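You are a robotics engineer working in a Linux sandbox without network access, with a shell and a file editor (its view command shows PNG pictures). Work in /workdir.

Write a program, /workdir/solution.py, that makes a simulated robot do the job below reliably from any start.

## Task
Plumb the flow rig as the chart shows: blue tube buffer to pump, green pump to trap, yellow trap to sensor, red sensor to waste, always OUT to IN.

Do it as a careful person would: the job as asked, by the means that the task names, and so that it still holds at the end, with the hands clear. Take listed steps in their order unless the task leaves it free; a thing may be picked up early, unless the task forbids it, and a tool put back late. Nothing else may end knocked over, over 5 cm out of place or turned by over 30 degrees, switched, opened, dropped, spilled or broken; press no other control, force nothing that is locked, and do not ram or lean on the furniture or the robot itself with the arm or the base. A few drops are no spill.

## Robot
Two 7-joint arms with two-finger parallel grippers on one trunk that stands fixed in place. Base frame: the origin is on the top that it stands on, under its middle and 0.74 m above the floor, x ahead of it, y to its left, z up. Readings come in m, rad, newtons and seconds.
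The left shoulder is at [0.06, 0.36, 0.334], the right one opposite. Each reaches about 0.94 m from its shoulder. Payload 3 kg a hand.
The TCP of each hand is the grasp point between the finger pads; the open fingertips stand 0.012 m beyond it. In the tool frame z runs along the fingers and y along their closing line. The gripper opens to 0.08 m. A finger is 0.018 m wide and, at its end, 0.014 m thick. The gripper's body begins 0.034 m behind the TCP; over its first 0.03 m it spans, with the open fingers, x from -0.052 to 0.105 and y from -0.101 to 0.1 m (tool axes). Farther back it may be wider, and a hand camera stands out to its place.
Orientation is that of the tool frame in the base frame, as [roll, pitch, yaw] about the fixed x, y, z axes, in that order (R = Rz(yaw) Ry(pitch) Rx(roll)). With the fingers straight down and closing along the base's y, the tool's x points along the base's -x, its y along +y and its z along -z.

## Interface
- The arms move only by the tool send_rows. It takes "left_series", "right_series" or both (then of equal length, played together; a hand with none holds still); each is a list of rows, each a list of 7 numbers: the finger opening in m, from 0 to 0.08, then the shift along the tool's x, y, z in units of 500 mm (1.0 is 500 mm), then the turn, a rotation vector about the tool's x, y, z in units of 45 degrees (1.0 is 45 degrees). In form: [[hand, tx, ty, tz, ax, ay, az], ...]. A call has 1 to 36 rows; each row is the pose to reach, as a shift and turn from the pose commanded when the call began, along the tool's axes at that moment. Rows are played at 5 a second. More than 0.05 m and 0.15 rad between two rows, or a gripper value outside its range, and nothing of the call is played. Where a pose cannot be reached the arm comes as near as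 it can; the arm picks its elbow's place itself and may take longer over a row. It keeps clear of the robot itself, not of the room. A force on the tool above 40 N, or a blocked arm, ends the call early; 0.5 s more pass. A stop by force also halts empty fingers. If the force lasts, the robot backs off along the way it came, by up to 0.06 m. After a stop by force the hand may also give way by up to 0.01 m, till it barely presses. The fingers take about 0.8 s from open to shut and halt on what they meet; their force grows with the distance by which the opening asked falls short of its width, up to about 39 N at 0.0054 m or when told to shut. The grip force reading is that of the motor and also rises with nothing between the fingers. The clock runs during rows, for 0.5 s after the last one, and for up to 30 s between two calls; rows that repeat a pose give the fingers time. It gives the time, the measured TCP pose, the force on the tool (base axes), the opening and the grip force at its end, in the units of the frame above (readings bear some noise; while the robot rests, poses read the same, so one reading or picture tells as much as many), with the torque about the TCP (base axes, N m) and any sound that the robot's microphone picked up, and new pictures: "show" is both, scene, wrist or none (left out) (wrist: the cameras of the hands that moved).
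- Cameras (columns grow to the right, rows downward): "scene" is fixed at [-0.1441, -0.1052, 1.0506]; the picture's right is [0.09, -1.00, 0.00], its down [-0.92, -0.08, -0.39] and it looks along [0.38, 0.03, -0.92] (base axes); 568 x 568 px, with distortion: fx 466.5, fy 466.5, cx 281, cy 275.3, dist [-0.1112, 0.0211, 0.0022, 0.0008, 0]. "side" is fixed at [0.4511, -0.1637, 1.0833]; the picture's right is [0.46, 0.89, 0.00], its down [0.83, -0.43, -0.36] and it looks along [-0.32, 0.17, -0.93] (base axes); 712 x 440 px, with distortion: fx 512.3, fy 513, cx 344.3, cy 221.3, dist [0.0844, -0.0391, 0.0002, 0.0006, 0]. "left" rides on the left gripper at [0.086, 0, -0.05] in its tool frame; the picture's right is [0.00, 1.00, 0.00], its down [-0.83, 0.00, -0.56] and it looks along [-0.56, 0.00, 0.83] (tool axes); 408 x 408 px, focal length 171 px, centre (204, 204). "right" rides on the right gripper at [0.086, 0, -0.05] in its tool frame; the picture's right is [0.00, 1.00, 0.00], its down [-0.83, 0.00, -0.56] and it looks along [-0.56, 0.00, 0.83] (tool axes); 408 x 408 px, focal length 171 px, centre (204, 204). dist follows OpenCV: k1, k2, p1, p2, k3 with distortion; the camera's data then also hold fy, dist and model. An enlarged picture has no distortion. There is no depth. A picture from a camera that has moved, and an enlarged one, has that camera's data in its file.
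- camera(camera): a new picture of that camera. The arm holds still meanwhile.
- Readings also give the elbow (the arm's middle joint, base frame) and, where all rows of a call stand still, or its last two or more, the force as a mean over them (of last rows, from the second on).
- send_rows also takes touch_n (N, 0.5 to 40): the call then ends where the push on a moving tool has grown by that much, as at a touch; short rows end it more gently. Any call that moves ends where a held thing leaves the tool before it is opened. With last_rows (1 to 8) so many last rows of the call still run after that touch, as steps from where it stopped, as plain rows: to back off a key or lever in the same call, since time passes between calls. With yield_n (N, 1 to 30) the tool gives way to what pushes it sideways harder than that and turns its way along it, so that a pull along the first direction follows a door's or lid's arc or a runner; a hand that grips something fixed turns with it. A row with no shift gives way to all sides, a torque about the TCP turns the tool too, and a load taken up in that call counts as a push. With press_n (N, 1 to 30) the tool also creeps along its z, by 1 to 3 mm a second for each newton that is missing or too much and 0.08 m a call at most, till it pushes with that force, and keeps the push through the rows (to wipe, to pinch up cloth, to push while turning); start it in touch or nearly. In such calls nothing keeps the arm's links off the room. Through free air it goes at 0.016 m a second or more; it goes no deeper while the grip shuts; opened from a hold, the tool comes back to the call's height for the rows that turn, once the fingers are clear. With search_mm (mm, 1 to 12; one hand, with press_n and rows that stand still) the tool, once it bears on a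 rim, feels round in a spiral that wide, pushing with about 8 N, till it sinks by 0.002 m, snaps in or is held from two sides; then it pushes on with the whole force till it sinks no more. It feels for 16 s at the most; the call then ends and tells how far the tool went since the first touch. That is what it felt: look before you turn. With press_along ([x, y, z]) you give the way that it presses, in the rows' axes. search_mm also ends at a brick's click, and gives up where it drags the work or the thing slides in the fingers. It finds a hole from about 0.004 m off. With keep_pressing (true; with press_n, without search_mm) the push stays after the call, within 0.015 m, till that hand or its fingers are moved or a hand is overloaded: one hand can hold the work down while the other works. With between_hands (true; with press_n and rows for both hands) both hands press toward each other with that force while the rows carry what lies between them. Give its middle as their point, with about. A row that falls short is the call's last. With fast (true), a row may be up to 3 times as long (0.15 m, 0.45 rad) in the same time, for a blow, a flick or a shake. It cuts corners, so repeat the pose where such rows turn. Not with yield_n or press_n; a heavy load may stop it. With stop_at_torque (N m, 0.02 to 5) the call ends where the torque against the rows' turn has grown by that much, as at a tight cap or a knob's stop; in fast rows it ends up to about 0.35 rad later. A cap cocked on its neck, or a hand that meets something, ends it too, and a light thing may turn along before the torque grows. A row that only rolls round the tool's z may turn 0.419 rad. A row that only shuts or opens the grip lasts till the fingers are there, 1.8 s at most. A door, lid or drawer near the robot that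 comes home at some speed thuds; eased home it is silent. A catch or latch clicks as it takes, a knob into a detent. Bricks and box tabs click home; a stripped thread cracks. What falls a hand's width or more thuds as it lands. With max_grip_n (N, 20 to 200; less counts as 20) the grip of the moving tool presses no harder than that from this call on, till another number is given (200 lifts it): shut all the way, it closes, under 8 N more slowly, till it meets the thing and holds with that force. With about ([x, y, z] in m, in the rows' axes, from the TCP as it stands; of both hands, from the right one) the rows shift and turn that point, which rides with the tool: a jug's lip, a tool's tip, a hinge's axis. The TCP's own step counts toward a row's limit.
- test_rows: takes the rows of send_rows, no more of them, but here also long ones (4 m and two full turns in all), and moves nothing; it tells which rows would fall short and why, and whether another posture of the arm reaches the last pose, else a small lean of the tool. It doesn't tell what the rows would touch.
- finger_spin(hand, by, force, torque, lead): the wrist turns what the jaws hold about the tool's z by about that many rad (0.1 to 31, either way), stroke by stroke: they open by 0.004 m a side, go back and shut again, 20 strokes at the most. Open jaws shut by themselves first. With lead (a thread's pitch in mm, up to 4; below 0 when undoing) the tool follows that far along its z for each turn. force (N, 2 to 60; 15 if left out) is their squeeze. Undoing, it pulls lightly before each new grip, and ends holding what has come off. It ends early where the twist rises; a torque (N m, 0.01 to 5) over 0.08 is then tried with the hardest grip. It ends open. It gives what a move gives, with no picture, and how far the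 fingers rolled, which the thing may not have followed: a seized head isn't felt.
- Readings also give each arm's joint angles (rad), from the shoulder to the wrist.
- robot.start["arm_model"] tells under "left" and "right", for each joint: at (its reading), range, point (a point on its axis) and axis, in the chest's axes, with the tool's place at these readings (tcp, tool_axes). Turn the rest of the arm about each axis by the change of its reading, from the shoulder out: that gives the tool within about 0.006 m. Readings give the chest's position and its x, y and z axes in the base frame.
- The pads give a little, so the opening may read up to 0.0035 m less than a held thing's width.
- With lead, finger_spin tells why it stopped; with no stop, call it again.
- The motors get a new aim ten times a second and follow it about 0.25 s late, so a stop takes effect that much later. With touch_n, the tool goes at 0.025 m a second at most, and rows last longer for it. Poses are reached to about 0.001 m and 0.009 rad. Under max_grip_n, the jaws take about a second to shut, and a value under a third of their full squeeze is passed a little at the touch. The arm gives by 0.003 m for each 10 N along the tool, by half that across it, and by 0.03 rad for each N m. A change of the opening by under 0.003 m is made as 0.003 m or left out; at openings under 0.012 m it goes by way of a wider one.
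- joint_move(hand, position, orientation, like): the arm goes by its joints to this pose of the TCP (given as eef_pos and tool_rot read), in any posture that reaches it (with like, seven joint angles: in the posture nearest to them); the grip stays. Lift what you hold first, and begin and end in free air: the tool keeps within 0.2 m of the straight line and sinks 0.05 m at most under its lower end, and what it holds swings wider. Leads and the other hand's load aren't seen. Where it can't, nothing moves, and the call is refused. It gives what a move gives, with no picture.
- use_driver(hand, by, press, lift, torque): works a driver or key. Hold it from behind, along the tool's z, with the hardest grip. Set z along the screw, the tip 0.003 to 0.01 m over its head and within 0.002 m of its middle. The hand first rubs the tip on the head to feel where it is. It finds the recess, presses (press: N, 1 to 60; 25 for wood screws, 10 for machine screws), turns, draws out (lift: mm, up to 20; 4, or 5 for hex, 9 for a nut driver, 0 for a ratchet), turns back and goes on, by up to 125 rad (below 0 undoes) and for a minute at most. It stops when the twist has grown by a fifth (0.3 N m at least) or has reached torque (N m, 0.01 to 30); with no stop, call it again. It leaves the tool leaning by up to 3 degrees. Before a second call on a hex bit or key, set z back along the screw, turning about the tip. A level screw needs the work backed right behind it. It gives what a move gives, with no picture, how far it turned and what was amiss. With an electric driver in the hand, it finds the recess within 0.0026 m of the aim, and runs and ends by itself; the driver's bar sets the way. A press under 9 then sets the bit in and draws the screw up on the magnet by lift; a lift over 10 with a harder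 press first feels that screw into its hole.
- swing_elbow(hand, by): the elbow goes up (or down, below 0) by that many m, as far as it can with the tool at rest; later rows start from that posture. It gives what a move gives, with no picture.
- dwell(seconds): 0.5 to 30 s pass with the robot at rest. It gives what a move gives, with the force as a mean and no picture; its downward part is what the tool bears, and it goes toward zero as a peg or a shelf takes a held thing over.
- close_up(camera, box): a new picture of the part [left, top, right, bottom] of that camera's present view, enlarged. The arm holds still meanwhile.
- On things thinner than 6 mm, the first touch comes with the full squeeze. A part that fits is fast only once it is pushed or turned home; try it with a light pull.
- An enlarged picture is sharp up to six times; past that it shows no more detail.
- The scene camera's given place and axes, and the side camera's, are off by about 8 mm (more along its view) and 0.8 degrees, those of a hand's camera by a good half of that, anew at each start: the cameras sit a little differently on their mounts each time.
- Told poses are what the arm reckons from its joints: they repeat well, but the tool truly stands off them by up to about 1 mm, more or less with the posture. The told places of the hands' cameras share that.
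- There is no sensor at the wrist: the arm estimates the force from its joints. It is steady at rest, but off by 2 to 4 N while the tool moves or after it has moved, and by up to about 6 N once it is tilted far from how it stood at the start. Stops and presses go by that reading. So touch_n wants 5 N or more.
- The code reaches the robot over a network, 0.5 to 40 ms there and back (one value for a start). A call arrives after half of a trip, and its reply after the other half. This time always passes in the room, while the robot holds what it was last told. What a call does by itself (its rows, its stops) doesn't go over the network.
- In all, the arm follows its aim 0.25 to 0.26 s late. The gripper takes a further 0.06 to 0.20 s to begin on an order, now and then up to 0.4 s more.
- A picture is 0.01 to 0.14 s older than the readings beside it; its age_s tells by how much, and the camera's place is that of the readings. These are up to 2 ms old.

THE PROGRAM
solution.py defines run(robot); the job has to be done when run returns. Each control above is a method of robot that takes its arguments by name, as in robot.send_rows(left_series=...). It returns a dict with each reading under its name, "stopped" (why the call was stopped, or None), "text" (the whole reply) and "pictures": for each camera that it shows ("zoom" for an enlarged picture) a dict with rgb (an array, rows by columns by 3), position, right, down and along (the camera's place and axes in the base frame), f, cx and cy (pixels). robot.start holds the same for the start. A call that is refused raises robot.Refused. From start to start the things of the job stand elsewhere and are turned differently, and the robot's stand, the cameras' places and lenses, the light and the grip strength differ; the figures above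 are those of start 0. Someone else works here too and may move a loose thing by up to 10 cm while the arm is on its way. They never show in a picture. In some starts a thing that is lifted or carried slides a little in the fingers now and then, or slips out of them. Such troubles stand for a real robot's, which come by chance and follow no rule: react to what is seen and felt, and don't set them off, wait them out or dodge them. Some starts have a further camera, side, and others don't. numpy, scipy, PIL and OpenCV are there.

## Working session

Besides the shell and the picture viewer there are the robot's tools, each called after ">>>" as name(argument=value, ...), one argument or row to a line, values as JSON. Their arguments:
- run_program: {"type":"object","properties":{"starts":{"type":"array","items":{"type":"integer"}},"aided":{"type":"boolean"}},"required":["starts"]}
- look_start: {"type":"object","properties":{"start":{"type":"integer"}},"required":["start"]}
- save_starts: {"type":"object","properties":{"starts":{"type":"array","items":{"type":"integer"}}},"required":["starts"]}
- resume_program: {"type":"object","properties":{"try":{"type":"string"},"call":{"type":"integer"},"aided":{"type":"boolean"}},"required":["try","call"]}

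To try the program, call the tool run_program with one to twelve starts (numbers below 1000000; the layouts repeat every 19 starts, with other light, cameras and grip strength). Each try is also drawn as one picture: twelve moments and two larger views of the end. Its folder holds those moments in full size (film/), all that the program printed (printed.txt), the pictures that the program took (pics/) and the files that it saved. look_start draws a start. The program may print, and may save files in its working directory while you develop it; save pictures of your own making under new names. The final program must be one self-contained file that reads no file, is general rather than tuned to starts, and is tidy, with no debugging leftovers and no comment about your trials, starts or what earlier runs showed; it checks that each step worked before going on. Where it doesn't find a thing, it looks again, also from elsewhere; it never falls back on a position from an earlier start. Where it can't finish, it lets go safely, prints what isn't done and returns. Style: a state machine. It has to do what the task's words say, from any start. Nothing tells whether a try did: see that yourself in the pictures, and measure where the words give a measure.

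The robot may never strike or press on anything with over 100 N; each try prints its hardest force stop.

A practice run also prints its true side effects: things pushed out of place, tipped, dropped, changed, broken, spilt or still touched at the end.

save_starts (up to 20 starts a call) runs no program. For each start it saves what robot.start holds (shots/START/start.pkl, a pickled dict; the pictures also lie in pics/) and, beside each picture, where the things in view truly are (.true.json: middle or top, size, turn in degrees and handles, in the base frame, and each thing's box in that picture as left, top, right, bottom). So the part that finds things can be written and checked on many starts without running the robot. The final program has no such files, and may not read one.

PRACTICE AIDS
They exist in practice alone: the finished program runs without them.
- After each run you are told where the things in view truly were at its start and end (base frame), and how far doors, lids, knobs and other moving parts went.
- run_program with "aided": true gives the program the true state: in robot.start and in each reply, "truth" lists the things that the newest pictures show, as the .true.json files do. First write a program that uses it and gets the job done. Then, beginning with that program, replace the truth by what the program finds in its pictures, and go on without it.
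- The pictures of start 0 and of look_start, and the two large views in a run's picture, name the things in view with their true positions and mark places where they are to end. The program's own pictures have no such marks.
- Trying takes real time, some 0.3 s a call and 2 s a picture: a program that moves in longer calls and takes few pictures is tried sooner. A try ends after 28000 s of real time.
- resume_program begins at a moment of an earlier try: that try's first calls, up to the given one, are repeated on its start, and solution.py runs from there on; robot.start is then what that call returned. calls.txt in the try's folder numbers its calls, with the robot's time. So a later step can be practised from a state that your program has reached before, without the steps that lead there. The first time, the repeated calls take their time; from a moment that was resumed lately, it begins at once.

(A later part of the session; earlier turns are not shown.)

```bash
cd /workdir && cat src/e_job.py
```

```text
# ---------------------------------------------------------------------------------------------
# The state machine
# ---------------------------------------------------------------------------------------------

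MOST_LOOKS = 24  # for one port
MOST_STOWING_LOOKS = 8
MOST_SECOND_LOOKS = 7  # for a tube's second end, before the tube is begun afresh
MOST_IDLE_LOOKS = 3
MOST_LAY_OUTS = 3  # of a loose tube, before it is lifted out whole
MOST_FRESH_STARTS = 3  # for one tube
MOST_INSPECTIONS = 12
MOST_SETBACKS = 30
PLUGGING_LIMIT = 0.1  # how far toward its own side an arm can plug
# Places (x, y, tilt) by way of which the left hand may travel; leaning back unwinds the arm.
DETOURS = ([], [(0.215, -0.04, 8.0)], [(0.22, -0.04, -10.0)])
# The way (x, y, z, tilt, yaw) of the left hand round the rig's corner to its siding, with a tube
# hanging from it; the right one mirrors it.
HOIST_WAY = ((0.25, 0.0, 0.44, -20), (0.25, 0.17, 0.44, -20), (0.29, 0.3, 0.44, -20),
             (0.33, 0.43, 0.44, -20), (0.42, 0.49, 0.44, 0, 90))
# The way on which each hand lets a hanging tube down, on the side where no tube is plugged yet.
LANDING_WAYS = {"left": ((0.25, -0.2, 0.44, 0), (0.25, -0.2, 0.25, 0), (0.24, -0.2, 0.12, 10)),
                "right": ((0.25, 0.17, 0.44, -20), (0.25, 0.14, 0.24, -10), (0.24, 0.06, 0.14, 0))}
# How the left hand may turn and roll to get at a port, plainest first; the right one mirrors it.
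APPROACHES = np.array([(0, 0), (0, 8), (0, -8), (0, 15), (0, -15), (0, 22), (0, -22), (-2, -15),
                       (-2, -22), (-3.5, -22), (-3.5, -28)])
# Shifts along the panel (mm, sideways and upward) that free a connector which sticks half way.
WIGGLE = [(0, 0)] * 5 + [(0, -1), (0, -2), (0, -2), (1, -1), (1, 1), (0, 2), (0, 2), (-1, 1),
                         (-1, -1), (0, 0)]


@dataclass
class Effort:
    """What has been tried for the port in hand."""
    port: Port
    keeper: Arm = None  # the arm that is to stow the tube, if it isn't to be plugged yet
    looks: int = 0
    idle_looks: int = 0  # since the tube was last moved
    blind_looks: int = 0  # those of them that showed no end of it
    snags: int = 0
    rechecked: bool = False
    stuck: set = field(default_factory=set)  # arms that found no good grip as things lie
    too_short: set = field(default_factory=set)  # arms that didn't reach the port
    bad_grips: list = field(default_factory=list)
    used_spots: list = field(default_factory=list)


class Plumber:
    """Each state is a method that returns the next state; None ends the job."""

    def __init__(self, robot):
        self.robot = robot
        readings = dict(robot.start)
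        self.arms = [Arm(robot, readings, "left", 1), Arm(robot, readings, "right", -1)]
        self.arm = None  # the arm at work; the other one is parked
        self.plugged, self.given_up, self.begun_afresh = set(), [], []
        self.effort = self.grip = self.overview = self.target = self.failed_state = None
        self.crept, self.reseated = [], []  # ports whose connector has crept out a little
        self.to_stow = [Effort(PORTS[-4], self.arms[1]), Effort(PORTS[-1], self.arms[0])]
        self.stowed = {}  # for a colour, the arm in whose siding it lies
        self.ends, self.connectors, self.clouds = [], [], {}
        self.setbacks = self.inspections = 0
        self.verified = False

    def run(self):
        state = self.clear_the_way
        while state is not None and self.setbacks < MOST_SETBACKS + 5:
            try:
                state = state()
            except (Setback, self.robot.Refused) as setback:
                print(f"{state.__name__}: {setback}")
                self.setbacks += 1
                self.failed_state, state = state, self.recover
        missing = [str(port) for port in PORTS if port not in self.plugged]
        print("Not done: " + "; ".join(missing) if missing else "All four tubes are plugged in.")

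    # --- getting about ------------------------------------------------------------------------

    @property
    def rig(self):
        return self.arm.rig

    @property
    def popped(self):
        """Whether a connector was heard to come out since the last inspection."""
        return any(arm.heard_pop for arm in self.arms) and self.inspections < MOST_INSPECTIONS

    @property
    def among_tubes(self):
        """Whether the hand is where it may catch on a plugged tube."""
        return bool(self.plugged) and not self.arm.beside

    def other_arm(self):
        return self.arms[self.arm is self.arms[0]]

    def room(self, pose):
        """How far the hand and the connector in it would be from the rig at this pose."""
        if self.rig is None:
            return np.inf
        points = hand_points(pose, self.arm.opening)
        if self.holding() and self.grip.on_collar:
            points = np.r_[points, (pose @ self.grip.held).place([[NOSE[1], 0.0, -NOSE[2]]])]
        return self.rig.clearance(points, self.plugged)

    def slack(self, pose):
        """The length of tube to spare between the hand at this pose and the end that is plugged."""
        if not self.holding() or self.effort.port.partner not in self.plugged:
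            return np.inf
        held, stub = min(self.grip.spot, RELIEF[0]), 0.03  # the tube leaves each hold straight
        tail = (pose @ self.grip.held).place([held - stub, 0.0, 0.0])
        root = self.rig.seat(self.effort.port.partner).at(RELIEF[0] - stub)
        return TUBE_LENGTH + held + RELIEF[0] - 2 * stub - np.linalg.norm(tail - root)

    def routes(self, goal):
        """Ways to the goal that pass over the tubes and clear the rig, the most direct first."""
        here, side = self.arm.pose, self.arm.side
        gap = min(trunk_gap(here, side), trunk_gap(goal, side)) - 0.008
        margin = min(0.005, self.room(here), self.room(goal)) - 0.001
        spare = min(0.0, self.slack(here), self.slack(goal)) - 0.015
        choices = [TRAVEL_HEIGHTS] if self.holding() else [TRAVEL_HEIGHTS[1:], TRAVEL_HEIGHTS[:1]]
        if here.is_near(goal, 0.025, 20) and min(here.position[2], goal.position[2]) > 0.04:
            yield [goal]
        for heights, detour in itertools.product(choices, [[]] if self.arm.beside else DETOURS):
            for height, slant in itertools.product(heights, (False, True)):
                start, end = (pose.drawn_back(rise / -pose.axes[2, 2]) if slant else
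                              pose.shifted(rise * UP) for pose in (here, goal)
                              for rise in [max(height - pose.position[2], 0.0)])
                middle = [self.arm.mirrored(x, y, height, tilt) for x, y, tilt in detour]
                way = [here, start, *middle, end, goal]
                legs = [(a, b) for a, b in zip(way, way[1:]) if not a.is_near(b, 0.002, 0.5)]
                if all(self.room(pose) > margin and self.slack(pose) > spare
                       and trunk_gap(pose, side) > gap
                       for a, b in legs for pose in a.towards(b, 0.015)):
                    yield [b for _, b in legs[:-1]] + [goal]
                    break

    def route(self, goal, *then):
        """A way to the goal that the arm can follow, also on through further poses; or None."""
        return next((way for way in self.routes(goal) if self.arm.can_reach(*way, *then)), None)

    def travel(self, goal):
        """Go to the goal, or as near to it as the arm comes.

        An empty hand rises from among the tubes gently, and gives way to one that clings to it."""
        arm = self.arm
        rising = self.among_tubes and not self.holding() and arm.pose.position[2] < 0.085
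        for limit in (6.0, 6.0, 7.0, 8.0, 15.0):
            way = self.route(goal)
            if way is None and not self.holding() and arm.pose.position[2] < 0.15:
                opening = arm.opening
                arm.retrace(0.15)
                self.unfold()
                arm.opening, rising, way = opening, False, self.route(goal)
            way = way or [*self.routes(goal), None][0]
            if way is None:
                raise Setback("there is no clear way")
            if not rising:
                return self.follow(*way)
            if arm.haul(way, limit, 0.02):
                return None
            aside = arm.pose.shifted(0.025 * unit(arm.pull * [1, 1, 0] - 2.0 * self.rig.inward))
            if self.room(aside) > 0.0:
                arm.move(aside, step=0.012)
        raise Setback("a tube clings to the hand")

    def unfold(self):
        """A low hand can't rise while its elbow is folded tight: work it outward, step by step."""
        arm = self.arm
        for _ in range(8):
            if arm.pose.position[2] > 0.14 or arm.can_reach(arm.pose.at_height(0.2)):
                return
            steps = [arm.pose.shifted(0.03 * attitude(turn) @ arm.outward + rise * UP)
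                     for rise in (0.03, 0.01) for turn in (0, -30, 30, -60, 60)]
            free = (step for step in steps if self.room(step) > 0.003 and arm.can_reach(step))
            step = next(free, None)
            if step is None or not arm.haul([step], 8.0, 0.02):
                return

    def follow(self, *way):
        """Go along a way; with a tube in the hand, gently enough not to pull the others out.

        A tube that catches with one end plugged may be winding round another one. It is taken
        all the way back, to be drawn out by its plugged end."""
        if not (self.holding() and self.among_tubes):
            return self.arm.move(*way, step=0.025 if self.holding() else 0.04)
        effort = self.effort
        winding = effort.port.partner in self.plugged and self.grip.spot > -0.1
        limit = min(6.0 + 1.5 * effort.snags ** 2, 30.0)
        if not self.arm.haul(way, limit, 0.5 if winding else 0.04):
            effort.snags += 1
            effort.idle_looks = MOST_IDLE_LOOKS * winding
            self.note_bad_grip()
            self.put_down()
            raise Setback("the tube is caught")

    def first_in_reach(self, options, approach):
        """The first option with a pose that the hand gets to by way of approach(option)."""
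        failed = []
        for option in options:
            if len(failed) < 40 and not any(option.pose.is_near(pose, 0.02, 3) for pose in failed):
                if self.route(approach(option), option.pose):
                    return option
                failed.append(option.pose)
        return None

    def come_up(self):
        """Bring the working hand up to its ready pose, in a posture with the elbow on top."""
        arm, ready = self.arm, self.arm.ready_pose(self.arm.beside)
        if arm.miss(ready) > 0.01:
            self.travel(ready)
        if arm.pose.position[2] < 0.24:
            arm.raise_whole(0.31)
        if arm.pose.position[2] < 0.24:
            raise Setback("the hand doesn't come up")
        if arm.twisted or arm.miss(ready) > 0.01:
            arm.swing_to(ready)

    def put_arm_away(self):
        if self.arm is not None:
            self.come_up()
            self.arm.swing_to(self.arm.park_pose, PARK_JOINTS)
            self.arm = None

    def take_arm(self, arm, beside=False):
        """Bring this arm to work, before the rig or in its siding, and park the other one."""
        if arm is not self.arm or arm.beside != beside:
            self.put_arm_away()
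            self.arm = arm
            arm.swing_to(arm.ready_pose(beside))
        elif arm.twisted:
            self.come_up()

    def look(self, points=None):
        """A picture from the working hand, without the connectors that are plugged in."""
        view = self.arm.look(points)
        for port in self.plugged:
            view.hide(self.rig.seat(port).rims(RELIEF[0], COLLAR[1], COLLAR[2] + 0.0015))
        return view

    def holding(self):
        return self.grip is not None and self.arm.opening == 0.0 and self.arm.width > EMPTY_WIDTH

    def holding_as_meant(self):
        least, most = self.grip.widths
        return self.holding() and least < self.arm.width < most

    def check_hold(self):
        """A collar that has slid out of the fingers may have left its tube in them."""
        grip = self.grip
        if not self.holding():
            raise Setback("the connector slipped out")
        if self.arm.width < grip.widths[0]:
            grip.held = grip.held.shifted((grip.spot - RELIEF[0]) * grip.held.axes[:, 0])
            grip.spot, grip.fit_to_plug = RELIEF[0], False

    def let_go(self, gap=0.011, retreat=0.0):
        """Open the fingers by gap, retreat from the panel, and draw the hand back along them."""
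        self.grip = None
        self.arm.set_opening(float(np.clip(self.arm.width + gap, 0.018, 0.08)))
        clear = self.arm.pose.shifted(-retreat * self.rig.inward)
        self.arm.move(clear, clear.drawn_back(0.024), step=0.012)

    def leave_port(self):
        """Let go of a seated connector; the fingertips may touch the panel, so they back away."""
        self.let_go(0.02, 0.008)

    def put_down(self):
        """Lower what the hand holds to just above the table, and let go of it."""
        arm = self.arm
        if self.holding() and arm.pose.position[2] > 0.3 and not arm.beside:
            arm.move(*(arm.mirrored(*place) for place in LANDING_WAYS[arm.name]), step=0.02)
        if self.holding():
            lows = [arm.pose.at_height(0.028).shifted(-back * self.rig.inward)
                    for back in np.arange(0.0, 0.1, 0.005)]
            low = max(lows, key=lambda low: min(self.room(low), 0.003))
            arm.feel_to(low.at_height(arm.pose.position[2]), low)
        self.grip = None
        arm.set_opening(max(arm.opening, 0.025))

    def back_off(self):
        """Get the hand out of a tight place, by the first of a few ways that is free."""
        here = self.arm.pose
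        goals = [here.shifted(shift) for shift in (
            [0.015, 0.0, 0.025], [0.0, 0.0, 0.03], [-0.02, 0.0, 0.02], [-0.02, 0.0, 0.0],
            [0.0, -0.04 * np.sign(here.position[1]), 0.01])]
        for goal in sorted(goals, key=lambda goal: -min(self.room(goal), 0.006)):
            if self.room(goal) > 0.0:
                with contextlib.suppress(Setback):
                    return self.arm.move(goal, step=0.015)

    def can_deliver(self, arm):
        """Whether this arm can take the connector where it is to go: to its port, or a siding."""
        if self.effort.keeper:
            return arm is self.effort.keeper
        return (arm.side * self.rig.mouth(self.effort.port)[1] < PLUGGING_LIMIT
                and arm.name not in self.effort.too_short)

    def is_final(self, grip, arm):
        """Whether that can be done with this grip, without setting the connector down again."""
        fit = grip.fit_to_plug and grip.port == self.effort.port
        return (grip.fit_to_hoist if self.effort.keeper else fit) and self.can_deliver(arm)

    # --- getting ready ------------------------------------------------------------------------
< truncated lines 303-596 >
...NG_WAYS[self.arm.name]
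        self.hoist([*(place for place in way if place[1] > above[1]), above])
        self.arm.move(*(self.arm.mirrored(*place) for place in down), step=0.02)
        self.check_hold()
        self.connectors, self.grip.connector.centre = [], self.arm.pose.position * [1, 1, 0]

    def stow(self):
        """Lift the whole tube off the table, and lay it down in the arm's siding."""
        side = self.arm.side
        if not self.lift_clear():
            return self.lay_out
        self.hoist(HOIST_WAY)
        self.travel(Pose(self.rig.siding(side) + [-0.03, 0.04 * side, 0.05], tool_axes(90 * side)))
        self.check_hold()
        self.put_down()
        return self.choose_port

    def fetch(self):
        """Lift the whole tube out of the siding, and bring it before the rig."""
        self.travel(self.arm.mirrored(*HOIST_WAY[-1]))
        self.let_down(HOIST_WAY[-2::-1])
        return self.carry if self.is_final(self.grip, self.arm) else self.lay_out

    def lift_out(self):
        """Lift the whole tube off the table and let it down again, with its twists hung out."""
        self.grip.port, self.effort.used_spots = self.effort.port, []
        self.check_hold()
        if self.lift_clear():
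            self.let_down()
        return self.lay_out

    def free_space(self, place):
        """How far the other tubes are from a place on the table, as the overview showed them."""
        offsets = 0.002 * grid(np.arange(-40, 26), np.arange(-25, 26), [0.0])[:, :, 0]
        lying = np.r_[place[:2], TUBE_RADIUS] + offsets
        rise = PORT_HEIGHT + 0.008 + self.rig.to_rig(lying)[..., :1] / 3  # of a tube from a port
        hanging = lying + np.clip(rise, 0.0, PORT_HEIGHT) * UP
        (x, y, _), view, free = np.moveaxis(offsets, -1, 0), self.overview, 0.05
        for colour in set(PAINTS) - {self.effort.port.colour}:
            hung = any(port.colour == colour for port in self.plugged)
            taken = view.sample(view.paints[colour], hanging if hung else lying) > 0.4
            tail = 0.04 * hung  # a hanging tube would also prop up the tube behind the connector
            free = np.hypot(1.2 * (x - np.clip(x, -tail, 0.0)), y)[taken].min(initial=free)
        return free

    def lane(self):
        """The y at which the connector in hand is best laid, and the cost per metre off it."""
        port = self.grip.port
        in_a_loop = any(Rig.port_y(other) < Rig.port_y(port) < Rig.port_y(other.partner)
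                        for other in self.plugged if other.partner in self.plugged)
        if len(self.plugged) > 1 and not in_a_loop:
            return self.rig.mouth(port)[1], 15.0
        return (self.arm.pose.position[1] + self.rig.mouth(port)[1]) / 2, 6.0

    def place_cost(self, place):
        """How badly the connector in hand would lie at this place, for its next grip."""
        port, y, (lane, price) = self.grip.port, place[1], self.lane()
        best_depth = 0.06 if MODULE_TOPS[port.module][1] > 0.15 else 0.075
        cost = 30 * abs(self.rig.to_rig(place)[0] + best_depth) + price * abs(y - lane)
        cost += 70 * (0.05 - self.free_space(place))
        sides = [arm.side for arm in self.arms if self.can_deliver(arm)]
        cost += 40 * max(sum(sides) * y - 0.04, 0.0)  # within easy reach of an arm that can deliver
        others = [one for one in self.connectors
                  if one is not self.grip.connector and self.grip.trailing < 0.04]
        for other in others if self.loose else [self.rig.seat(port.partner)]:
            apart = (place - other.centre) @ self.rig.outward(port)  # on the port's side
            cost += 70 * np.clip(0.05 - apart, 0.0, 0.04)
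        for used in self.effort.used_spots:
            cost += np.exp(-np.linalg.norm(place - used) / 0.02)
        return cost

    def laying_places(self):
        """Places for the front of the stiff piece in the hand, with where the connector would end.

        Returns a list of (cost, place, end), the best first."""
        start, partner, places = self.grip.connector.centre, self.grip.port.partner, []
        for depth, y in itertools.product((0.05, 0.06, 0.075, 0.09, 0.11, 0.14),
                                          np.arange(-0.21, 0.211, 0.015)):
            place = np.array([self.rig.to_base([-depth, y, 0.0])[0], y, COLLAR[2]])
            if partner in self.plugged and np.linalg.norm(place - self.rig.mouth(partner)) > 0.21:
                continue
            distance = np.linalg.norm(start - place) + 1e-6
            end = place + (start - place) * min(self.grip.trailing / distance, 1.0)
            cost = self.place_cost(end) + 40 * max(self.arm.side * y - 0.06, 0.0)
            cost += 80 * max(min(self.grip.trailing, 0.05) - np.linalg.norm(end - start), 0.0)
            places.append((cost, place, end))
        return sorted(places, key=lambda place: place[0])[:90]

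    def laying_poses(self):
        """Grips as they could be set down to make the connector lie better, the best first."""
        grip, arm, options = self.grip, self.arm, []
        spare = min(0.015, self.slack(arm.pose) + 0.02)
        hand = grip.held.inverse().shifted([grip.trailing, 0.0, 0.0])
        share = min(grip.trailing / 0.08, 1.0)  # of the trailing tube in the connector's heading
        for (cost, place, end), heading, pitch in itertools.product(
                self.laying_places(), range(-180, 180, 15), (0, 10, -10)):
            pose = Pose(place, attitude(self.rig.yaw + heading, pitch)) @ hand
            height = max(pose.position[2] + abs(pitch) / 3000, lowest_height(pose.axes))
            pose = pose.at_height(height + 0.001)
            hardship = strain(pose, arm.side)
            if (hardship < 3.0 and abs(heading_of(-pose.axes[:, 0])) < 120
                    and pose.place(HAND_BODY)[:, 2].min() > 0.012
                    and self.slack(pose) > spare and self.room(pose) > 0.005):
                bend = share * wrap(heading_of(end - place) - heading)
                across = abs(wrap(heading + bend))
                needed = 0.04 + 0.1 * np.sin(np.radians(min(across, 180 - across) - 25))
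                total = cost + (1 - 0.6 * share) * across / 25 + abs(bend) / 60 + abs(pitch) / 30
                total += 60 * max(needed + self.rig.to_rig(end)[0], 0.0)  # room to grip it again
                options.append(replace(grip, point=end, pose=pose, cost=total + hardship))
        return sorted(options, key=lambda option: option.cost)

    def lay_out(self):
        """Lay the connector in a free place before the rig, pointing at it, for a better grip."""
        arm, effort = self.arm, self.effort
        chosen = self.first_in_reach(self.laying_poses(), lambda one: one.pose.shifted(0.025 * UP))
        if chosen is None:
            self.note_bad_grip()
            self.put_down()
            self.back_off()
            return self.seek
        self.target = chosen.point
        effort.used_spots.append(self.target)
        self.travel(chosen.pose.shifted(0.025 * UP))
        self.check_hold()
        arm.feel_to(chosen.pose)
        carry_on = self.grip.on_collar and self.can_deliver(arm)
        self.let_go()
        return self.survey if carry_on and effort.looks < 3 and not arm.twisted else self.seek

    # --- plugging it --------------------------------------------------------------------------

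    def plug_pose(self, gap, yaw, roll):
        """The hand's pose that holds the nose that gap before the port.

        The nose points up a little, as the push bends the wrist the other way. Further pushes
        with the same grip try other slopes."""
        axes = attitude(self.rig.yaw + yaw, (2, 6, -2)[self.grip.presses % 3], roll)
        tip = self.rig.mouth(self.effort.port) - gap * self.rig.inward
        return Pose(tip - NOSE[1] * axes[:, 0], axes) @ self.grip.held.inverse()

    def way_to_port(self):
        """Poses that lead before the port, the last being the one to press from; or None."""
        for yaw, roll in self.arm.side * APPROACHES:
            before = self.plug_pose(0.012, 3 * yaw, roll)
            start, home = self.plug_pose(0.004, yaw, roll), self.plug_pose(-0.011, yaw, roll)
            if self.rig.clearance(home.place(HAND_BODY), self.plugged) > 0.0015:
                way = self.route(before, start, home)
                if way:
                    return way + [start]
        return None

    def carry(self):
        """Bring the connector before its port."""
        way = self.way_to_port()
        if way is None:
            other_can = self.can_deliver(self.other_arm())
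            self.effort.too_short = {self.arm.name} if other_can else set()
            return self.lay_out
        self.follow(*way[:-1])
        return self.aim

    def aim(self):
        """Look how the connector now sits in the fingers, and set its nose before the hole."""
        arm, grip = self.arm, self.grip
        self.check_hold()
        expected = arm.pose @ grip.held
        view = arm.look(around(expected.position, 0.015, 0.015))
        seen = measure_held(view, self.effort.port.colour, expected) if grip.on_collar else None
        if seen is None:
            grip.held = arm.pose.inverse() @ expected.shifted(-0.012 * UP)  # it may hang lower
            return self.lay_out
        grip.held = arm.pose.inverse() @ seen
        grip.held.position[1] = 0.0
        sound = grip.presses < 3 and grip.lean < MOST_LEAN + 6 and not grip.by_the_rim
        way = sound and self.way_to_port()
        if not way:
            return self.lay_out
        arm.move(*way, step=0.008)
        if arm.miss(way[-1]) > 0.006:
            raise Setback("the hand doesn't get to the port")
        return self.press

    def press(self):
        """Press the connector in till it snaps, feeling for the hole.

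        If it sticks half way, it is wiggled about the line on which it was aimed."""
        arm, port, inward = self.arm, self.effort.port, self.rig.inward
        aimed = arm.pose.position
        snapped = arm.push([arm.pose] * 3, inward, search_mm=5)
        if not snapped and self.holding_as_meant():
            off_line = ((arm.pose.position - aimed) @ self.rig.axes)[1:]
            shifts = (0.001 * np.array(WIGGLE) - off_line) @ self.rig.axes[:, 1:].T
            snapped = arm.push([arm.pose.shifted(shift) for shift in shifts], inward)
        if snapped:
            self.plugged.add(port)
            self.verified = False
            self.leave_port()
            return self.choose_port
        self.grip.presses += 1
        arm.move(arm.pose.shifted(-0.02 * inward), step=0.005)
        return self.aim

    # --- checking and ending ------------------------------------------------------------------

    def inspect(self):
        """Look at every port; those whose collar doesn't meet the panel are to be done again."""
        self.inspections += 1
        for arm in self.arms:
            arm.heard_pop = False
        arm, unseen, self.crept = self.arm, set(self.plugged), []
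        arm.opening = 0.08
        self.take_arm(arm)
        for y in -arm.side * np.array([0.17, 0.0, -0.17, 0.1, -0.1]):
            seats = {port: self.rig.seat(port) for port in unseen
                     if abs(self.rig.port_y(port) - y) < 0.13}
            if not seats:
                continue
            place = self.rig.to_base([-0.05, y, 0.15])
            place[1] = arm.side * np.clip(arm.side * place[1], -0.18, 0.08)
            self.travel(Pose(place, tool_axes(self.rig.yaw, -5.0)))
            view = arm.look(np.concatenate([around(seat.centre, 0.03) for seat in seats.values()]))
            gaps = {}
            for port, seat in seats.items():
                seen = fit_connector([view], port.colour, seat, (0.004, 0.001, 0.0001, 2, 1))
                gap = (seat.centre - seen.centre) @ self.rig.inward
                if seen.quality > 0.6 and gap < 0.0035:
                    gaps[port] = gap
            unseen -= set(gaps)
            flush = min([0.0002, *gaps.values()])
            self.crept += [port for port, gap in gaps.items()
                           if gap - flush > 0.0005 + 0.001 * self.reseated.count(port)]
        self.plugged -= unseen
        self.verified = True
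        return self.choose_port

    def take_seated(self, port):
        """Take hold of the connector in this port, which becomes the port in hand."""
        self.effort, seat = Effort(port), self.rig.seat(port)
        self.take_arm(self.arm if self.arm.side * seat.centre[1] < 0.05 else self.other_arm())
        self.grip = make_grip(port, seat, PLUG_SPOT, seat.at(PLUG_SPOT), seat.axis, self.rig.yaw,
                              24.0, 0.009)
        arm = self.arm
        arm.opening = self.grip.opening + 0.003
        for yaw, roll in arm.side * APPROACHES:
            home = self.plug_pose(NOSE[0] - NOSE[1], yaw, roll)
            free = self.rig.clearance(home.place(HAND_BODY), self.plugged) > 0.002
            way = free and self.route(home.drawn_back(0.03), home)
            if way:
                arm.move(*way)
                if arm.feel_to(home) < 0.003:
                    arm.set_opening(0.0)
                break
        return self.holding_as_meant()

    def reseat(self):
        """Press a connector that has crept out a little home again."""
        self.reseated.append(self.crept.pop())
        self.verified = False
        if self.take_seated(self.reseated[-1]):
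            self.arm.push([self.arm.pose] * 5, self.rig.inward, force=22)
        self.leave_port()
        return self.choose_port

    def unplug(self):
        """A tube's second end can't be had: pull out the first one, and lay the tube out afresh."""
        port = self.effort.port.partner
        self.begun_afresh.append(port.colour)
        if not self.take_seated(port):
            self.leave_port()
            return self.choose_port
        self.plugged.discard(port)
        self.arm.move(self.arm.pose.shifted(-0.025 * self.rig.inward), step=0.005)
        self.arm.heard_pop = False
        return self.lift_out

    def recover(self):
        """After a setback: put down what is held, get the hand clear and look afresh."""
        arm = self.arm
        if arm is None:
            return self.clear_the_way if self.setbacks < MOST_SETBACKS else None
        on_its_way = self.failed_state in (self.take, self.carry, self.aim, self.press)
        if self.holding() and on_its_way and not arm.beside:
            self.back_off()
            return self.lay_out
        self.put_down()
        self.back_off()
        if self.setbacks >= MOST_SETBACKS:
            return self.finish
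        if any(arm.rig is None for arm in self.arms):
            return self.find_the_rig
        busy = self.effort is not None and self.effort.port not in self.plugged
        return self.seek if busy else self.choose_port

    def finish(self):
        self.put_arm_away()
        return None


def run(robot):
    Plumber(robot).run()
```

```bash
cd /workdir && sed -n 300,600p src/e_job.py
```

```text
        return (grip.fit_to_hoist if self.effort.keeper else fit) and self.can_deliver(arm)

    # --- getting ready ------------------------------------------------------------------------

    def clear_the_way(self):
        """Park both hands high above their sidings."""
        for arm in sorted(self.arms, key=lambda arm: arm.side * arm.pose.position[1]):
            x, y, z = arm.pose.position
            arm.opening = 0.08
            arm.move(Pose(np.array([min(x, 0.54), y, max(z, 0.42)]), tool_axes()), arm.park_pose)
            arm.swing_to(arm.park_pose, PARK_JOINTS)
        return self.find_the_rig

    def find_the_rig(self):
        """With each hand: find the rig, then calibrate the camera on its ports."""
        for arm in self.arms:
            for y, tilt in ((0.0, 12.0), (-0.08, 5.0), (0.05, 20.0)):
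                if arm.rig is None:
                    self.take_arm(arm)
                    self.come_up()
                    arm.move(arm.mirrored(0.23, y, 0.24, tilt))
                    self.calibrate_arm(arm, find_rig(arm.look()))
            if arm.rig is None:
                print(f"The {arm.name} camera doesn't find the rig.")
                return self.finish
        return self.choose_port

    def calibrate_arm(self, arm, rough):
        if rough is None:
            return
        arm.rig, views, side, result = rough, [], arm.side, None
        try:
            for y, z, yaw, tilt, roll in ((0.03, 0.11, -30, 10, 0), (-0.04, 0.11, 25, 10, 0),
                                          (-0.14, 0.11, 0, 20, 0), (-0.10, 0.16, 0, -10, 15)):
                self.travel(Pose(rough.to_base([-0.065, y * side, z]),
                                 tool_axes(rough.yaw + yaw * side, tilt, roll * side)))
                field_of_view = CAMERA_PLACE + around(UP, 0.82) @ CAMERA_AXES
                views.append(arm.look(arm.pose.place(field_of_view)))
            result = calibrate(views, rough)
        finally:
            arm.mount, arm.rig = result or (np.zeros(6), None)

    # --- finding a connector ------------------------------------------------------------------

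    def choose_port(self):
        """Take the tubes in their order; a port that was given up gets a second turn at the end."""
        waiting = [port for port in PORTS
                   if port not in self.plugged and self.given_up.count(port) < 2]
        if self.to_stow:
            self.effort = self.to_stow.pop(0)
            self.take_arm(self.effort.keeper)
            return self.seek
        if self.crept and not waiting:
            return self.reseat
        if self.popped or not (waiting or self.verified or self.inspections >= MOST_INSPECTIONS):
            return self.inspect
        if not waiting:
            return self.finish
        self.effort = Effort(min(waiting, key=self.given_up.count))
        return self.seek

    @property
    def loose(self):
        """Whether neither end of the tube in hand is plugged."""
        return self.effort.port.partner not in self.plugged

    def port_for(self, end, ends):
        """Each end of a loose tube goes to the port on its own side, or the tube would twist.

        The sides are told near the tube's bend, as its legs may lie crossed."""
        port = self.effort.port
        others = [one for one in ends if np.linalg.norm(one.centre - end.centre) > 0.015]
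        if not self.loose or len(others) != 1:
            return port
        ahead, apart = self.rig.inward, end.centre - others[0].centre
        if end.axis @ others[0].axis > 0.0:
            ahead, apart = end.axis + others[0].axis, end.at(-0.11) - others[0].at(-0.11)
        same_side = np.cross(ahead, apart)[2] * self.rig.outward(port)[1] > 0.0
        return port if same_side else port.partner

    def start_with_far_port(self, place):
        """Of a loose tube's ports the farther comes first, as its end tows the other one along."""
        effort = self.effort
        ports = (effort.port, effort.port.partner)
        if self.loose and not (effort.looks or effort.keeper or set(ports) & set(self.given_up)):
            effort.port = max(ports, key=lambda port: abs(self.rig.mouth(port)[1] - place[1]))

    def siding_to_search(self):
        """The arm in whose siding the tube is to be sought next; None for before the rig."""
        likeliest = self.stowed.get(self.effort.port.colour)
        places = sorted([None, *self.arms], key=lambda place: place is not likeliest)
        return places[self.effort.blind_looks // 3 % 3] if self.loose else None

    def seek(self):
        """Look over the whole table for a loose end of the right colour, and choose an arm."""
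        effort, keeper = self.effort, self.siding_to_search()
        if self.popped:
            return self.inspect
        if effort.keeper and (keeper or effort.looks >= MOST_STOWING_LOOKS):
            return self.choose_port
        if effort.looks >= MOST_LOOKS:
            self.given_up.append(effort.port)
            return self.choose_port
        hopeless = effort.idle_looks >= MOST_IDLE_LOOKS or effort.looks >= MOST_SECOND_LOOKS
        fresh_starts = self.begun_afresh.count(effort.port.colour)
        if hopeless and not self.loose and fresh_starts < MOST_FRESH_STARTS:
            return self.unplug
        self.arm.opening = 0.08
        if not (keeper and self.arm.beside):
            self.take_overview()
        if keeper:
            x, y = ((0.0, 0.0), (0.02, 0.05), (-0.07, -0.03))[effort.idle_looks % 3]
            self.ends, self.target = [], self.rig.siding(keeper.side) + [x, y * keeper.side, 0.0]
            self.start_with_far_port(self.target)
            self.take_arm(keeper, beside=True)
            return self.survey
        if not self.ends:
            self.target = self.rig.to_base([-0.1, (0.0, 0.17, -0.17)[effort.idle_looks % 3], 0.0])
            return self.survey
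        self.start_with_far_port(np.mean([end.centre for end in self.ends], axis=0))
        ends = sorted(self.ends, key=lambda end: self.port_for(end, self.ends) != effort.port)
        place = ends[effort.idle_looks // 2 % len(ends)].centre
        close = [end.centre for end in ends if np.linalg.norm(end.centre - place) < 0.1]
        self.target = np.mean(close, axis=0)
        self.take_arm(min(self.arms, key=lambda arm: self.arm_cost(arm, place)))
        return self.survey

    def take_overview(self):
        """Look at all the table before the rig, and note where the tube's free ends seem to be."""
        self.take_arm(self.arm)
        y = (0.0, -0.1, 0.04)[self.effort.idle_looks // 2 % 3]
        self.travel(self.arm.mirrored(self.rig.origin[0] - 0.02, y, 0.24, -20.0))
        self.overview = self.look()
        ends = spot_connectors([self.overview], self.effort.port.colour, self.rig, np.zeros(3),
                               (COLLAR[2],), 0.3, reach=0.4)[:1 + self.loose]
        self.ends = [end for end in ends if end.quality > ends[0].quality - 0.25]

    def arm_cost(self, arm, place):
        """Arms work best on the side away from them; the one that can deliver is preferred."""
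        effort = self.effort
        ys = arm.side * np.array([place[1], self.rig.mouth(effort.port)[1]])
        hardship = strain(Pose(place + 0.008 * UP, tool_axes(0.0, 13.0)), arm.side)
        return (20.0 * (arm.name in effort.stuck) + 2.0 * min(hardship, 4.0)
                + (10.0 if effort.keeper else 2.0) * (not self.can_deliver(arm))
                + 0.5 * (arm is not self.arm) + 8.0 * max(*ys, 0.03))

    def measure(self):
        """Measure the connectors and the tubes about the target from three sides."""
        effort, arm, views = self.effort, self.arm, []
        effort.looks += 1
        effort.idle_looks += 1
        arm.opening = 0.08
        if arm.beside:
            x, y, _ = self.rig.siding(arm.side) * [1, arm.side, 1]
            area = around(self.target, 0.14)
            stands = [(x + 0.02, y, 0.18, -15.0)]
            stands += [(x - 0.02, y + aside, 0.16, -6.0) for aside in (0.055, -0.055)]
        else:
            x, y = self.rig.origin[0], np.clip(arm.side * self.target[1], -0.12, 0.0)
            area = around(np.r_[min(self.target[0] - 0.02, x - 0.11), self.target[1], 0.0], 0.125)
            stands = [(x - 0.02, y, 0.18, -20.0)]
            stands += [(x - 0.075, y + aside, 0.16, -6.0) for aside in (0.08, -0.08)]
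        for stand in stands:
            self.travel(arm.mirrored(*stand))
            views.append(self.look(area))
        self.connectors = measure_connectors(views, effort.port.colour, self.rig, self.target)
        self.clouds = {colour: np.r_[tube_points(views, colour, self.rig),
                                     nose_points(views, colour, self.rig, self.target)]
                       for colour in PAINTS}

    def survey(self):
        """Take a close look at the loose ends, and at their tube for places to grip it."""
        effort = self.effort
        self.measure()
        effort.blind_looks += not self.connectors
        for port, connector in itertools.product((effort.port, effort.port.partner),
                                                 self.connectors):
            depth, beside = self.depth_in(port, connector)
            if beside < 0.003 and depth > NOSE[1] - NOSE[0] - 0.0015:
                self.plugged.add(port)
                return self.choose_port
        return self.choose_grip if self.connectors else self.seek

    def depth_in(self, port, connector):
        """How deep the nose's tip is in the port, and how far from the port's axis."""
        depth, side, height = (connector.at(NOSE[1]) - self.rig.mouth(port)) @ self.rig.axes
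        return depth, np.hypot(side, height)

    def ranked_grips(self, grips, arm):
        """The grips that this arm may reach, with what they cost it, the cheapest first.

        The oftener the connector has been laid out in vain, the dearer it is to do so again."""
        detour = min(1.65 + 0.6 * len(self.effort.used_spots), 5.0)
        ranked = [replace(grip, cost=grip.cost + strain(grip.pose, arm.side)
                          + detour * (not self.is_final(grip, arm))) for grip in grips]
        return sorted((grip for grip in ranked if grip.cost < np.inf), key=lambda grip: grip.cost)

    def choose_grip(self):
        """Take the cheapest grip that the arm reaches, unless the other arm has a better one."""
        effort, grips, scene = self.effort, [], (self.clouds, self.rig, self.plugged)
        for connector in self.connectors:
            port = self.port_for(connector, max(self.connectors, self.ends, key=len))
            for grip in possible_grips(connector, port, *scene):
                grip.cost += (1.0 if effort.keeper else 3.0) * (port != effort.port)
                risk = winding_risk(grip.point, port, *scene)
                grip.cost += 20.0 * risk / (1 + len(effort.used_spots) // 2)
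                for bad in effort.bad_grips:
                    grip.cost += 2.0 * np.exp(-np.linalg.norm(grip.pose.position - bad) / 0.01)
                if not self.arm.beside or (grip.facing and in_siding(grip.pose.position)):
                    grips.append(grip)
        own, other = (self.ranked_grips(grips, arm) for arm in (self.arm, self.other_arm()))
        if other and not effort.stuck:
            own = [grip for grip in own if grip.cost < other[0].cost + 1.2]
        self.arm.opening = 0.025
        self.grip = self.first_in_reach(own, lambda grip: grip.way_in[0])
        if self.grip is not None:
            return self.hover
        effort.stuck = {self.arm.name}
        return self.seek

    # --- taking it ----------------------------------------------------------------------------

    def hover(self):
        """Stand over the place to be gripped and check that the connector still lies there."""
        grip, effort = self.grip, self.effort
        above, colour = grip.way_in[0], effort.port.colour
        self.arm.opening = grip.opening
        self.travel(above)
        if self.arm.miss(above) > 0.008:
            self.note_bad_grip()
            raise Setback("the hand doesn't get over the connector")
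        view = self.look(around(grip.point, 0.035, 0.01))
        if grip.on_collar:
            seen = fit_connector([view], colour, grip.connector, (0.004, 0.004, 0.0003, 8, 1))
            shift = np.linalg.norm(seen.centre - grip.connector.centre)
            there = seen.quality > 0.6 and shift < 0.003
        else:
            patch = grip.point + grid(*[np.linspace(-0.005, 0.005, 5)] * 2, [0.0])[:, :, 0]
            there = view.sample(view.paints[colour] + view.covered(colour), patch).max() > 0.5
        if there or effort.rechecked:
            effort.rechecked = False
            return self.take
        effort.rechecked, self.grip = True, None
        return self.seek

    def note_bad_grip(self):
        """Shun this place from now on; after three bad grips the other arm gets a turn."""
        self.effort.bad_grips.append(self.grip.pose.position)
        if len(self.effort.bad_grips) % 3 == 0:
            self.effort.stuck = {self.arm.name}

    def take(self):
        """Feel down to the connector, shut the fingers and judge by their width what they hold."""
        grip, arm, effort = self.grip, self.arm, self.effort
        if arm.feel_to(*grip.way_in[1:]) < 0.006:
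            arm.set_opening(0.0)
        if not self.holding_as_meant():
            self.note_bad_grip()
            self.let_go()
            return self.seek
        effort.stuck, effort.idle_looks, effort.blind_looks = set(), 0, 0
        grip.fit_to_plug &= arm.pose.is_near(grip.pose, 0.003, 5)
        grip.held = arm.pose.inverse() @ grip.pose @ grip.held
        grip.held.position[1] = 0.0
        depth, beside = self.depth_in(effort.port, grip.connector)
        if depth > 0.0 and beside < 0.005 and self.is_final(grip, arm):
            return self.press
        out = arm.pose.shifted(way_out(grip, arm.pose, self.clouds) + 0.002 * UP)
        out = out if self.room(out) > 0.003 else arm.pose
        self.follow(out, out.drawn_back(0.024))
        if arm.beside:
            return self.fetch
        if self.is_final(grip, arm):
            return self.stow if effort.keeper else self.carry
        tangled = self.loose and not effort.keeper and len(effort.used_spots) >= MOST_LAY_OUTS
        return self.lift_out if tangled and grip.facing else self.lay_out

    def hoist(self, way):
        """Carry a hanging tube along a high way, noting where it would be if it fell."""
        for place in way:
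            self.check_hold()
            if self.arm.pose.position[2] < 0.3:
                self.note_bad_grip()
                raise Setback("the tube doesn't come up")
            self.arm.swing_to(self.arm.mirrored(*place))
            self.stowed[self.effort.port.colour] = self.arm if self.arm.beside else None

    def lift_clear(self):
        """Draw the whole tube up from among the others. Tells whether the arm can hoist it on."""
        arm = self.arm
        self.travel(arm.mirrored(0.27, min(arm.side * arm.pose.position[1], 0.1), 0.36, -5.0))
        self.check_hold()
        return arm.pose.position[2] > 0.3 and not arm.flipped

    def let_down(self, way=()):
        """Bring a hanging tube along the way to before the rig, and let it down, still held."""
        above, *down = LANDING_WAYS[self.arm.name]
        self.hoist([*(place for place in way if place[1] > above[1]), above])
        self.arm.move(*(self.arm.mirrored(*place) for place in down), step=0.02)
        self.check_hold()
        self.connectors, self.grip.connector.centre = [], self.arm.pose.position * [1, 1, 0]
```

```bash
cd /workdir && cat src/d_move.py; cat dev/wrap.py
```

```text
# ---------------------------------------------------------------------------------------------
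# Moving
# ---------------------------------------------------------------------------------------------

CAMERA_PLACE = np.array([0.086, 0.0, -0.05])
CAMERA_AXES = np.array([[0.0, 1.0, 0.0], [-0.827, 0.0, -0.563], [-0.563, 0.0, 0.827]])
CAMERA_FOCAL, CAMERA_SIZE = 171.0, 408
PARK_JOINTS = [0.95, -0.26, -1.25, 1.9, -0.25, 1.4, -0.3]  # the shoulder turned out of the way
TRAVEL_HEIGHTS = (0.076, 0.11, 0.14, 0.18, 0.22)


class Setback(Exception):
    """A step didn't work; the message says how."""


class Arm:
    """One arm with its hand and camera. side is +1 for the left arm and -1 for the right."""

    def __init__(self, robot, readings, name, side):
        self.robot, self.readings, self.name, self.side = robot, readings, name, side
        self.opening = min(readings[name + "_width"], 0.08)
        self.mount, self.white, self.rig = np.zeros(6), None, None
        self.park_pose = self.mirrored(0.54, 0.42, 0.55)
        self.heard, self.heard_pop = "", False
        self.trail, self.pull = [], np.zeros(3)  # poses passed; the force of the last catch

    @property
    def pose(self):
        turn = Rotation.from_euler("xyz", self.readings[self.name + "_tool_rot"])
        return Pose(np.array(self.readings[self.name + "_eef_pos"]), turn.as_matrix())

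    @property
    def width(self):
        return self.readings[self.name + "_width"]

    @property
    def beside(self):
        """Whether the hand is over its siding."""
        return bool(in_siding(self.pose.position))

    @property
    def outward(self):
        """The level direction from the shoulder to the hand."""
        return unit((self.pose.position - SHOULDER * [1, self.side, 1]) * [1, 1, 0])

    @property
    def twisted(self):
        """Whether upper arm or forearm has crept round so far that it may run out of travel."""
        joints = self.readings[self.name + "_joint angles"]
        return abs(joints[2]) > 0.6 or abs(joints[4]) > 1.5

    @property
    def flipped(self):
        """Whether the upper arm has gone so far round that the shoulder leans the other way."""
        return abs(self.readings[self.name + "_joint angles"][2]) > 1.5

    def mirrored(self, x, y, z, tilt=0.0, yaw=0.0):
        """The pose that is to this arm what the given one is to the left arm."""
        return Pose(np.array([x, y * self.side, z]), tool_axes(yaw * self.side, tilt))

    def ready_pose(self, beside):
        return self.mirrored(*(SIDING_MIDDLE if beside else (0.25, -0.02)), 0.29)

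    def note(self, reply):
        self.readings.update(reply)
        self.heard = str(reply.get("heard", ""))
        self.heard_pop |= "pop" in self.heard
        return reply

    def series(self, poses):
        back, rows = self.pose.inverse(), []
        for pose in poses:
            local = back @ pose
            turn = Rotation.from_matrix(local.axes).as_rotvec() / (np.pi / 4)
            among_tubes = self.opening == 0.08 and pose.position[2] < 0.1  # don't spread there
            opening = min(self.width, 0.08) if among_tubes else self.opening
            rows.append([float(value) for value in (opening, *local.position / 0.5, *turn)])
        return {self.name + "_series": rows}

    def send(self, poses, **options):
        reply = self.note(self.robot.send_rows(**self.series(poses), **options))
        self.trail += poses if self.miss(poses[-1]) < 0.01 else [self.pose]
        return reply

    def path(self, goals, step):
        return [pose for start, goal in zip((self.pose, *goals), goals)
                for pose in start.towards(goal, step)]

    def move(self, *goals, step=0.04):
        """Go through free air from goal to goal and come to rest at the last."""
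        poses = self.path(goals, step) + [goals[-1]] * 2
        for first in range(0, len(poses), 36):
            stopped = self.send(poses[first:first + 36])["stopped"]
            if stopped:
                raise Setback(stopped)

    def is_pulled(self, limit):
        self.pull = np.array(self.readings[self.name + "_contact_force"])
        return np.linalg.norm(self.pull) > limit

    def haul(self, goals, limit, retreat):
        """Draw a tube slowly from goal to goal, and tell whether it came along.

        If it catches, the hand goes back the way it came, by retreat (m) at most."""
        poses, passed = self.path(goals, 0.02), [self.pose]
        if self.is_pulled(limit + 3.0):
            return False
        while poses:
            stopped = self.send(poses[:36], touch_n=limit)["stopped"]
            count = np.argmin([self.miss(pose) for pose in poses[:36]]) + 1 if stopped else 36
            passed += poses[:count]
            if stopped and "as much as was asked" not in stopped:
                raise Setback(stopped)
            if self.is_pulled(limit - 1.5 if stopped else limit + 3.0):
                self.move(*passed[-2::-1][:round(retreat / 0.02)], step=0.02)
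                return False
            poses = self.path(poses[count:], 0.025)
        self.move(goals[-1])
        return True

    def retrace(self, height):
        """Go back the way the hand came, leaving out its dips, till it is that high."""
        poses = [pose for pose in reversed(self.trail) if pose.position[2] > 0.07]
        lower = list(itertools.takewhile(lambda pose: pose.position[2] < height, poses))
        if len(lower) < len(poses):
            self.set_opening(0.02)
            self.move(*poses[:len(lower) + 1])

    def raise_whole(self, height):
        """Turn the whole arm about its shoulder, till the hand is that high; the wrist rests."""
        x, y, _ = self.outward
        poses = [about_shoulder(self.side, pitch=turn * x, roll=turn * y) @ self.pose
                 for turn in range(0, 60, 4)]
        self.move(*[pose for pose in poses if pose.position[2] < height])

    def miss(self, goal):
        """How far the fingertips and the hand are from where they should be."""
        probes = np.array([[0.0, 0.0, 0.0], [0.0, 0.1, -0.03], [0.1, 0.0, -0.05]])
        return np.linalg.norm(self.pose.place(probes) - goal.place(probes), axis=1).max()

    def feel_to(self, *goals):
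        """Go slowly from goal to goal, ending at a touch. Returns how far short the hand is."""
        poses = self.path(goals, max(0.005, self.miss(goals[-1]) / 30)) + [goals[-1]]
        self.send(poses[:36], touch_n=7.0)
        return np.linalg.norm(self.pose.position - goals[-1].position)

    def push(self, poses, direction, force=30, **options):
        """Go through the poses while pushing firmly that way, and tell whether something snapped.

        The push is then eased off, or the arm's next move would begin with a lunge."""
        along = (direction @ self.pose.axes).tolist()
        self.send(poses, press_n=force, press_along=along, **options)
        snapped = "snap" in self.heard
        self.send([self.pose] * 3, press_n=4, press_along=along)
        return snapped or "snap" in self.heard

    def set_opening(self, opening):
        self.opening = opening
        self.send([self.pose] * 2)

    def can_reach(self, *poses):
        return "fall short" not in self.robot.test_rows(**self.series(poses))["text"]

    def swing_to(self, pose, joints=None):
        """Go by the joints to a high pose, in a posture like the given one or with the elbow up."""
        x, y, _ = pose.drawn_back(WRIST_BACK).position * [1, self.side, 1] - SHOULDER
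        bearing, yaw = float(np.arctan2(-y, x)), np.radians(heading_of(-pose.axes[:, 0]))
        joints = joints or [bearing, -0.3, 0.0, 2.5, 0.0, 0.95, bearing + self.side * float(yaw)]
        turn, self.trail = Rotation.from_matrix(pose.axes).as_euler("xyz"), []
        reply = self.note(self.robot.joint_move(hand=self.name, position=pose.position.tolist(),
                                                orientation=turn.tolist(), like=joints))
        if reply["stopped"] or self.miss(pose) > 0.02:
            raise Setback(reply["stopped"] or f"the {self.name} arm fell short")

    def look(self, points=None):
        """A picture from this hand's camera, enlarged about the points if any are given."""
        if points is None:
            picture = self.note(self.robot.camera(camera=self.name))["pictures"][self.name]
        else:
            local = self.pose.inverse().place(points) - CAMERA_PLACE - self.mount[:3]
            local = local @ CAMERA_AXES.T
            pixels = CAMERA_SIZE / 2 + CAMERA_FOCAL * local[:, :2] / np.maximum(local[:, 2:], 0.02)
            pixels = np.clip(pixels, 0, CAMERA_SIZE)
            half = max(np.ptp(pixels, axis=0).max(), CAMERA_SIZE / 6) / 2
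            middle = np.clip((pixels.min(0) + pixels.max(0)) / 2, half, CAMERA_SIZE - half)
            box = [int(value) for value in (*(middle - half), *(middle + half))]
            picture = self.note(self.robot.close_up(camera=self.name, box=box))["pictures"]["zoom"]
        if self.white is None:
            self.white = white_of(picture)
        return View(picture, self.pose.axes, self.mount, self.white)


def around(point, reach, height=0.0):
    """The corners of a box about a point."""
    return point + grid([-reach, reach], [-reach, reach], [-height, height]).reshape(-1, 3)




# ======================= development logging (not part of the final program) =======================
import pickle as _pk, time as _tm, traceback as _tb
np.set_printoptions(precision=4, suppress=True, linewidth=200)
_LOG = {'views': [], 'events': []}
_F = open('dev.txt', 'w')
def _say(*a):
    print(*a, file=_F, flush=True)
_PL = [None]; _LIMIT = 2000
class _Spy:
    def __init__(s, r): s._r = r; s.start = r.start; s.Refused = r.Refused; s.truth = None; s.n = 0
    def __getattr__(s, k):
        f = getattr(s._r, k)
        def g(**kw):
            r = f(**kw); s.n += 1
            if r.get('time_s', 0) > _LIMIT: raise RuntimeError('dev time limit')
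            s.t = r.get('time_s', 0)
            if r.get('truth'): s.truth = r['truth']
            if k in ('camera', 'close_up'):
                s.pic = list(r['pictures'].values())[0]
            elif k == 'test_rows':
                if 'fall short' in r['text']: _say('      test no:', r['text'][28:130])
            else:
                h = kw.get('hand') or ('left' if 'left_series' in kw else 'right')
                ex = [l for l in r['text'].split('\n') if not l.startswith(("left_", "right_", "chest", "time_s", "head")) and "joints allow" not in l]
                R = Rotation.from_euler('xyz', r[h + '_tool_rot']).as_matrix() @ np.diag([-1., 1, -1])
                e = Rotation.from_matrix(R).as_euler('ZYX', degrees=True) * [1, -1, 1]
                _say(f"    #{s.n} {r['time_s']} {k[:4]} {h[0]} {[a for a in kw if a.endswith('_n')] or ''} p", np.array(r[h + '_eef_pos']), np.round(e, 1), 'F', r[h + '_contact_force'], 'w', r[h + '_width'], 'q', np.round(r[h + '_joint angles'], 1), 'ey', r[h + '_elbow'][1], ' | '.join(ex)[:330])
            return r
        return g
_look = Arm.look
def _look2(self, points=None):
    v = _look(self, points); pl = _PL[0]
    ok, jpg = cv2.imencode('.png', np.ascontiguousarray(self.robot.pic['rgb'][..., ::-1]))
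    g = pl.grip
    _LOG['views'].append(dict({k: x for k, x in self.robot.pic.items() if k != 'rgb'}, png=jpg, n=self.robot.n, cam=self.name, state=pl._state, pos=self.pose.position, axes=self.pose.axes, mount=self.mount, white=self.white, rig=None if self.rig is None else self.rig.pose, truth=self.robot.truth, colour=pl.effort and pl.effort.port.colour, port=pl.effort and PORTS.index(pl.effort.port), held=g and (g.held.position.copy(), g.held.axes), plugged=[PORTS.index(p) for p in pl.plugged], target=pl.target))
    _say(f'    #{self.robot.n} view {len(_LOG["views"]) - 1}')
    return v
Arm.look = _look2
_fit = fit_connector
def fit_connector(views, colour, guess, spread, rounds=2):
    c = _fit(views, colour, guess, spread, rounds)
    if len(views) == 1: _say('      fit', colour, np.round((c.centre - guess.centre) * 1000, 1), round(heading_of(c.axis) - heading_of(guess.axis), 1), round(c.quality, 2))
    return c
_mh = measure_held
def measure_held(view, colour, expected):
    p = _mh(view, colour, expected)
    ts = [t for t in _PL[0].robot.truth or [] if t['name'] == colour + ' connector']
    t = min(ts, key=lambda t: np.linalg.norm(np.array(t['centre']) - expected.position)) if ts else None
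    _say('      held', None if p is None else (np.round((p.position - expected.position) * 1000, 1), round(pitch_of(p.axes[:, 0]))), 'true', t and (np.round((np.array(t['centre']) - expected.position) * 1000, 1), t['tilt'] - 90))
    return p
def _wrap_state(name):
    f = getattr(Plumber, name)
    def g(self):
        self._state = name; t = _tm.process_time()
        _say(name.upper(), self.effort and self.effort.port, self.arm and self.arm.name)
        n0 = self.robot.n
        try: r = f(self)
        except (Setback, self.robot.Refused) as e: _say('  SETBACK', e); raise
        finally: _LOG['events'].append((name, self.effort and PORTS.index(self.effort.port), n0))
        if name == 'find_the_rig':
            for a in self.arms: _say('  rig', a.rig and a.rig.pose, a.mount)
        if name == 'seek': _say('  target', self.target)
        if name == 'lay_out': _say('  end', self.target)
        if name == 'survey':
            for c in self.connectors: _say('  conn', c.centre, round(heading_of(c.axis)), round(pitch_of(c.axis)), round(c.quality, 2))
            for t_ in self.robot.truth or []:
                if t_['name'] == self.effort.port.colour + ' connector': _say('  true', t_['centre'], wrap(t_['yaw'] + 90), t_['tilt'] - 90)
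        if name == 'choose_grip' and r.__name__ == 'hover':
            q = self.grip; e = Rotation.from_matrix(q.pose.axes @ np.diag([-1., 1, -1])).as_euler('ZYX', degrees=True) * [1, -1, 1]
            _say('  grip', q.pose.position, np.round(e), 'spot', round(q.spot, 3), 'open', round(q.opening, 3), 'cost', round(q.cost, 2), 'plug' if q.fit_to_plug else '', 'side', np.round(q.sidestep[:2] * 1000))
        if _tm.process_time() - t > 2: _say('  cpu', round(_tm.process_time() - t, 1))
        return r
    g.__name__ = name
    setattr(Plumber, name, g)
for _n in 'clear_the_way find_the_rig choose_port seek survey unplug choose_grip hover take stow fetch lift_out lay_out carry aim press inspect reseat recover finish'.split():
    if hasattr(Plumber, _n): _wrap_state(_n)
def run(robot):
    pl = _PL[0] = Plumber(_Spy(robot))
    try:
        pl.run()
    except Exception:
        _say(_tb.format_exc()); print(_tb.format_exc()[-500:] if 'dev time' not in _tb.format_exc() else 'DEV LIMIT')
    ev = _LOG['events']
    print(' '.join(f"{k}:" + ''.join({'seek': 's', 'survey': 'v', 'unplug': 'U', 'lift_out': 'H', 'take': 't', 'lay_out': 'L', 'stow': 'S', 'fetch': 'F', 'press': 'P', 'recover': '!', 'inspect': 'I', 'reseat': 'R'}.get(n, '') for n, p, _ in ev if p == k) for k in range(8)))
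    _pk.dump(_LOG, open('log.pkl', 'wb'))
```

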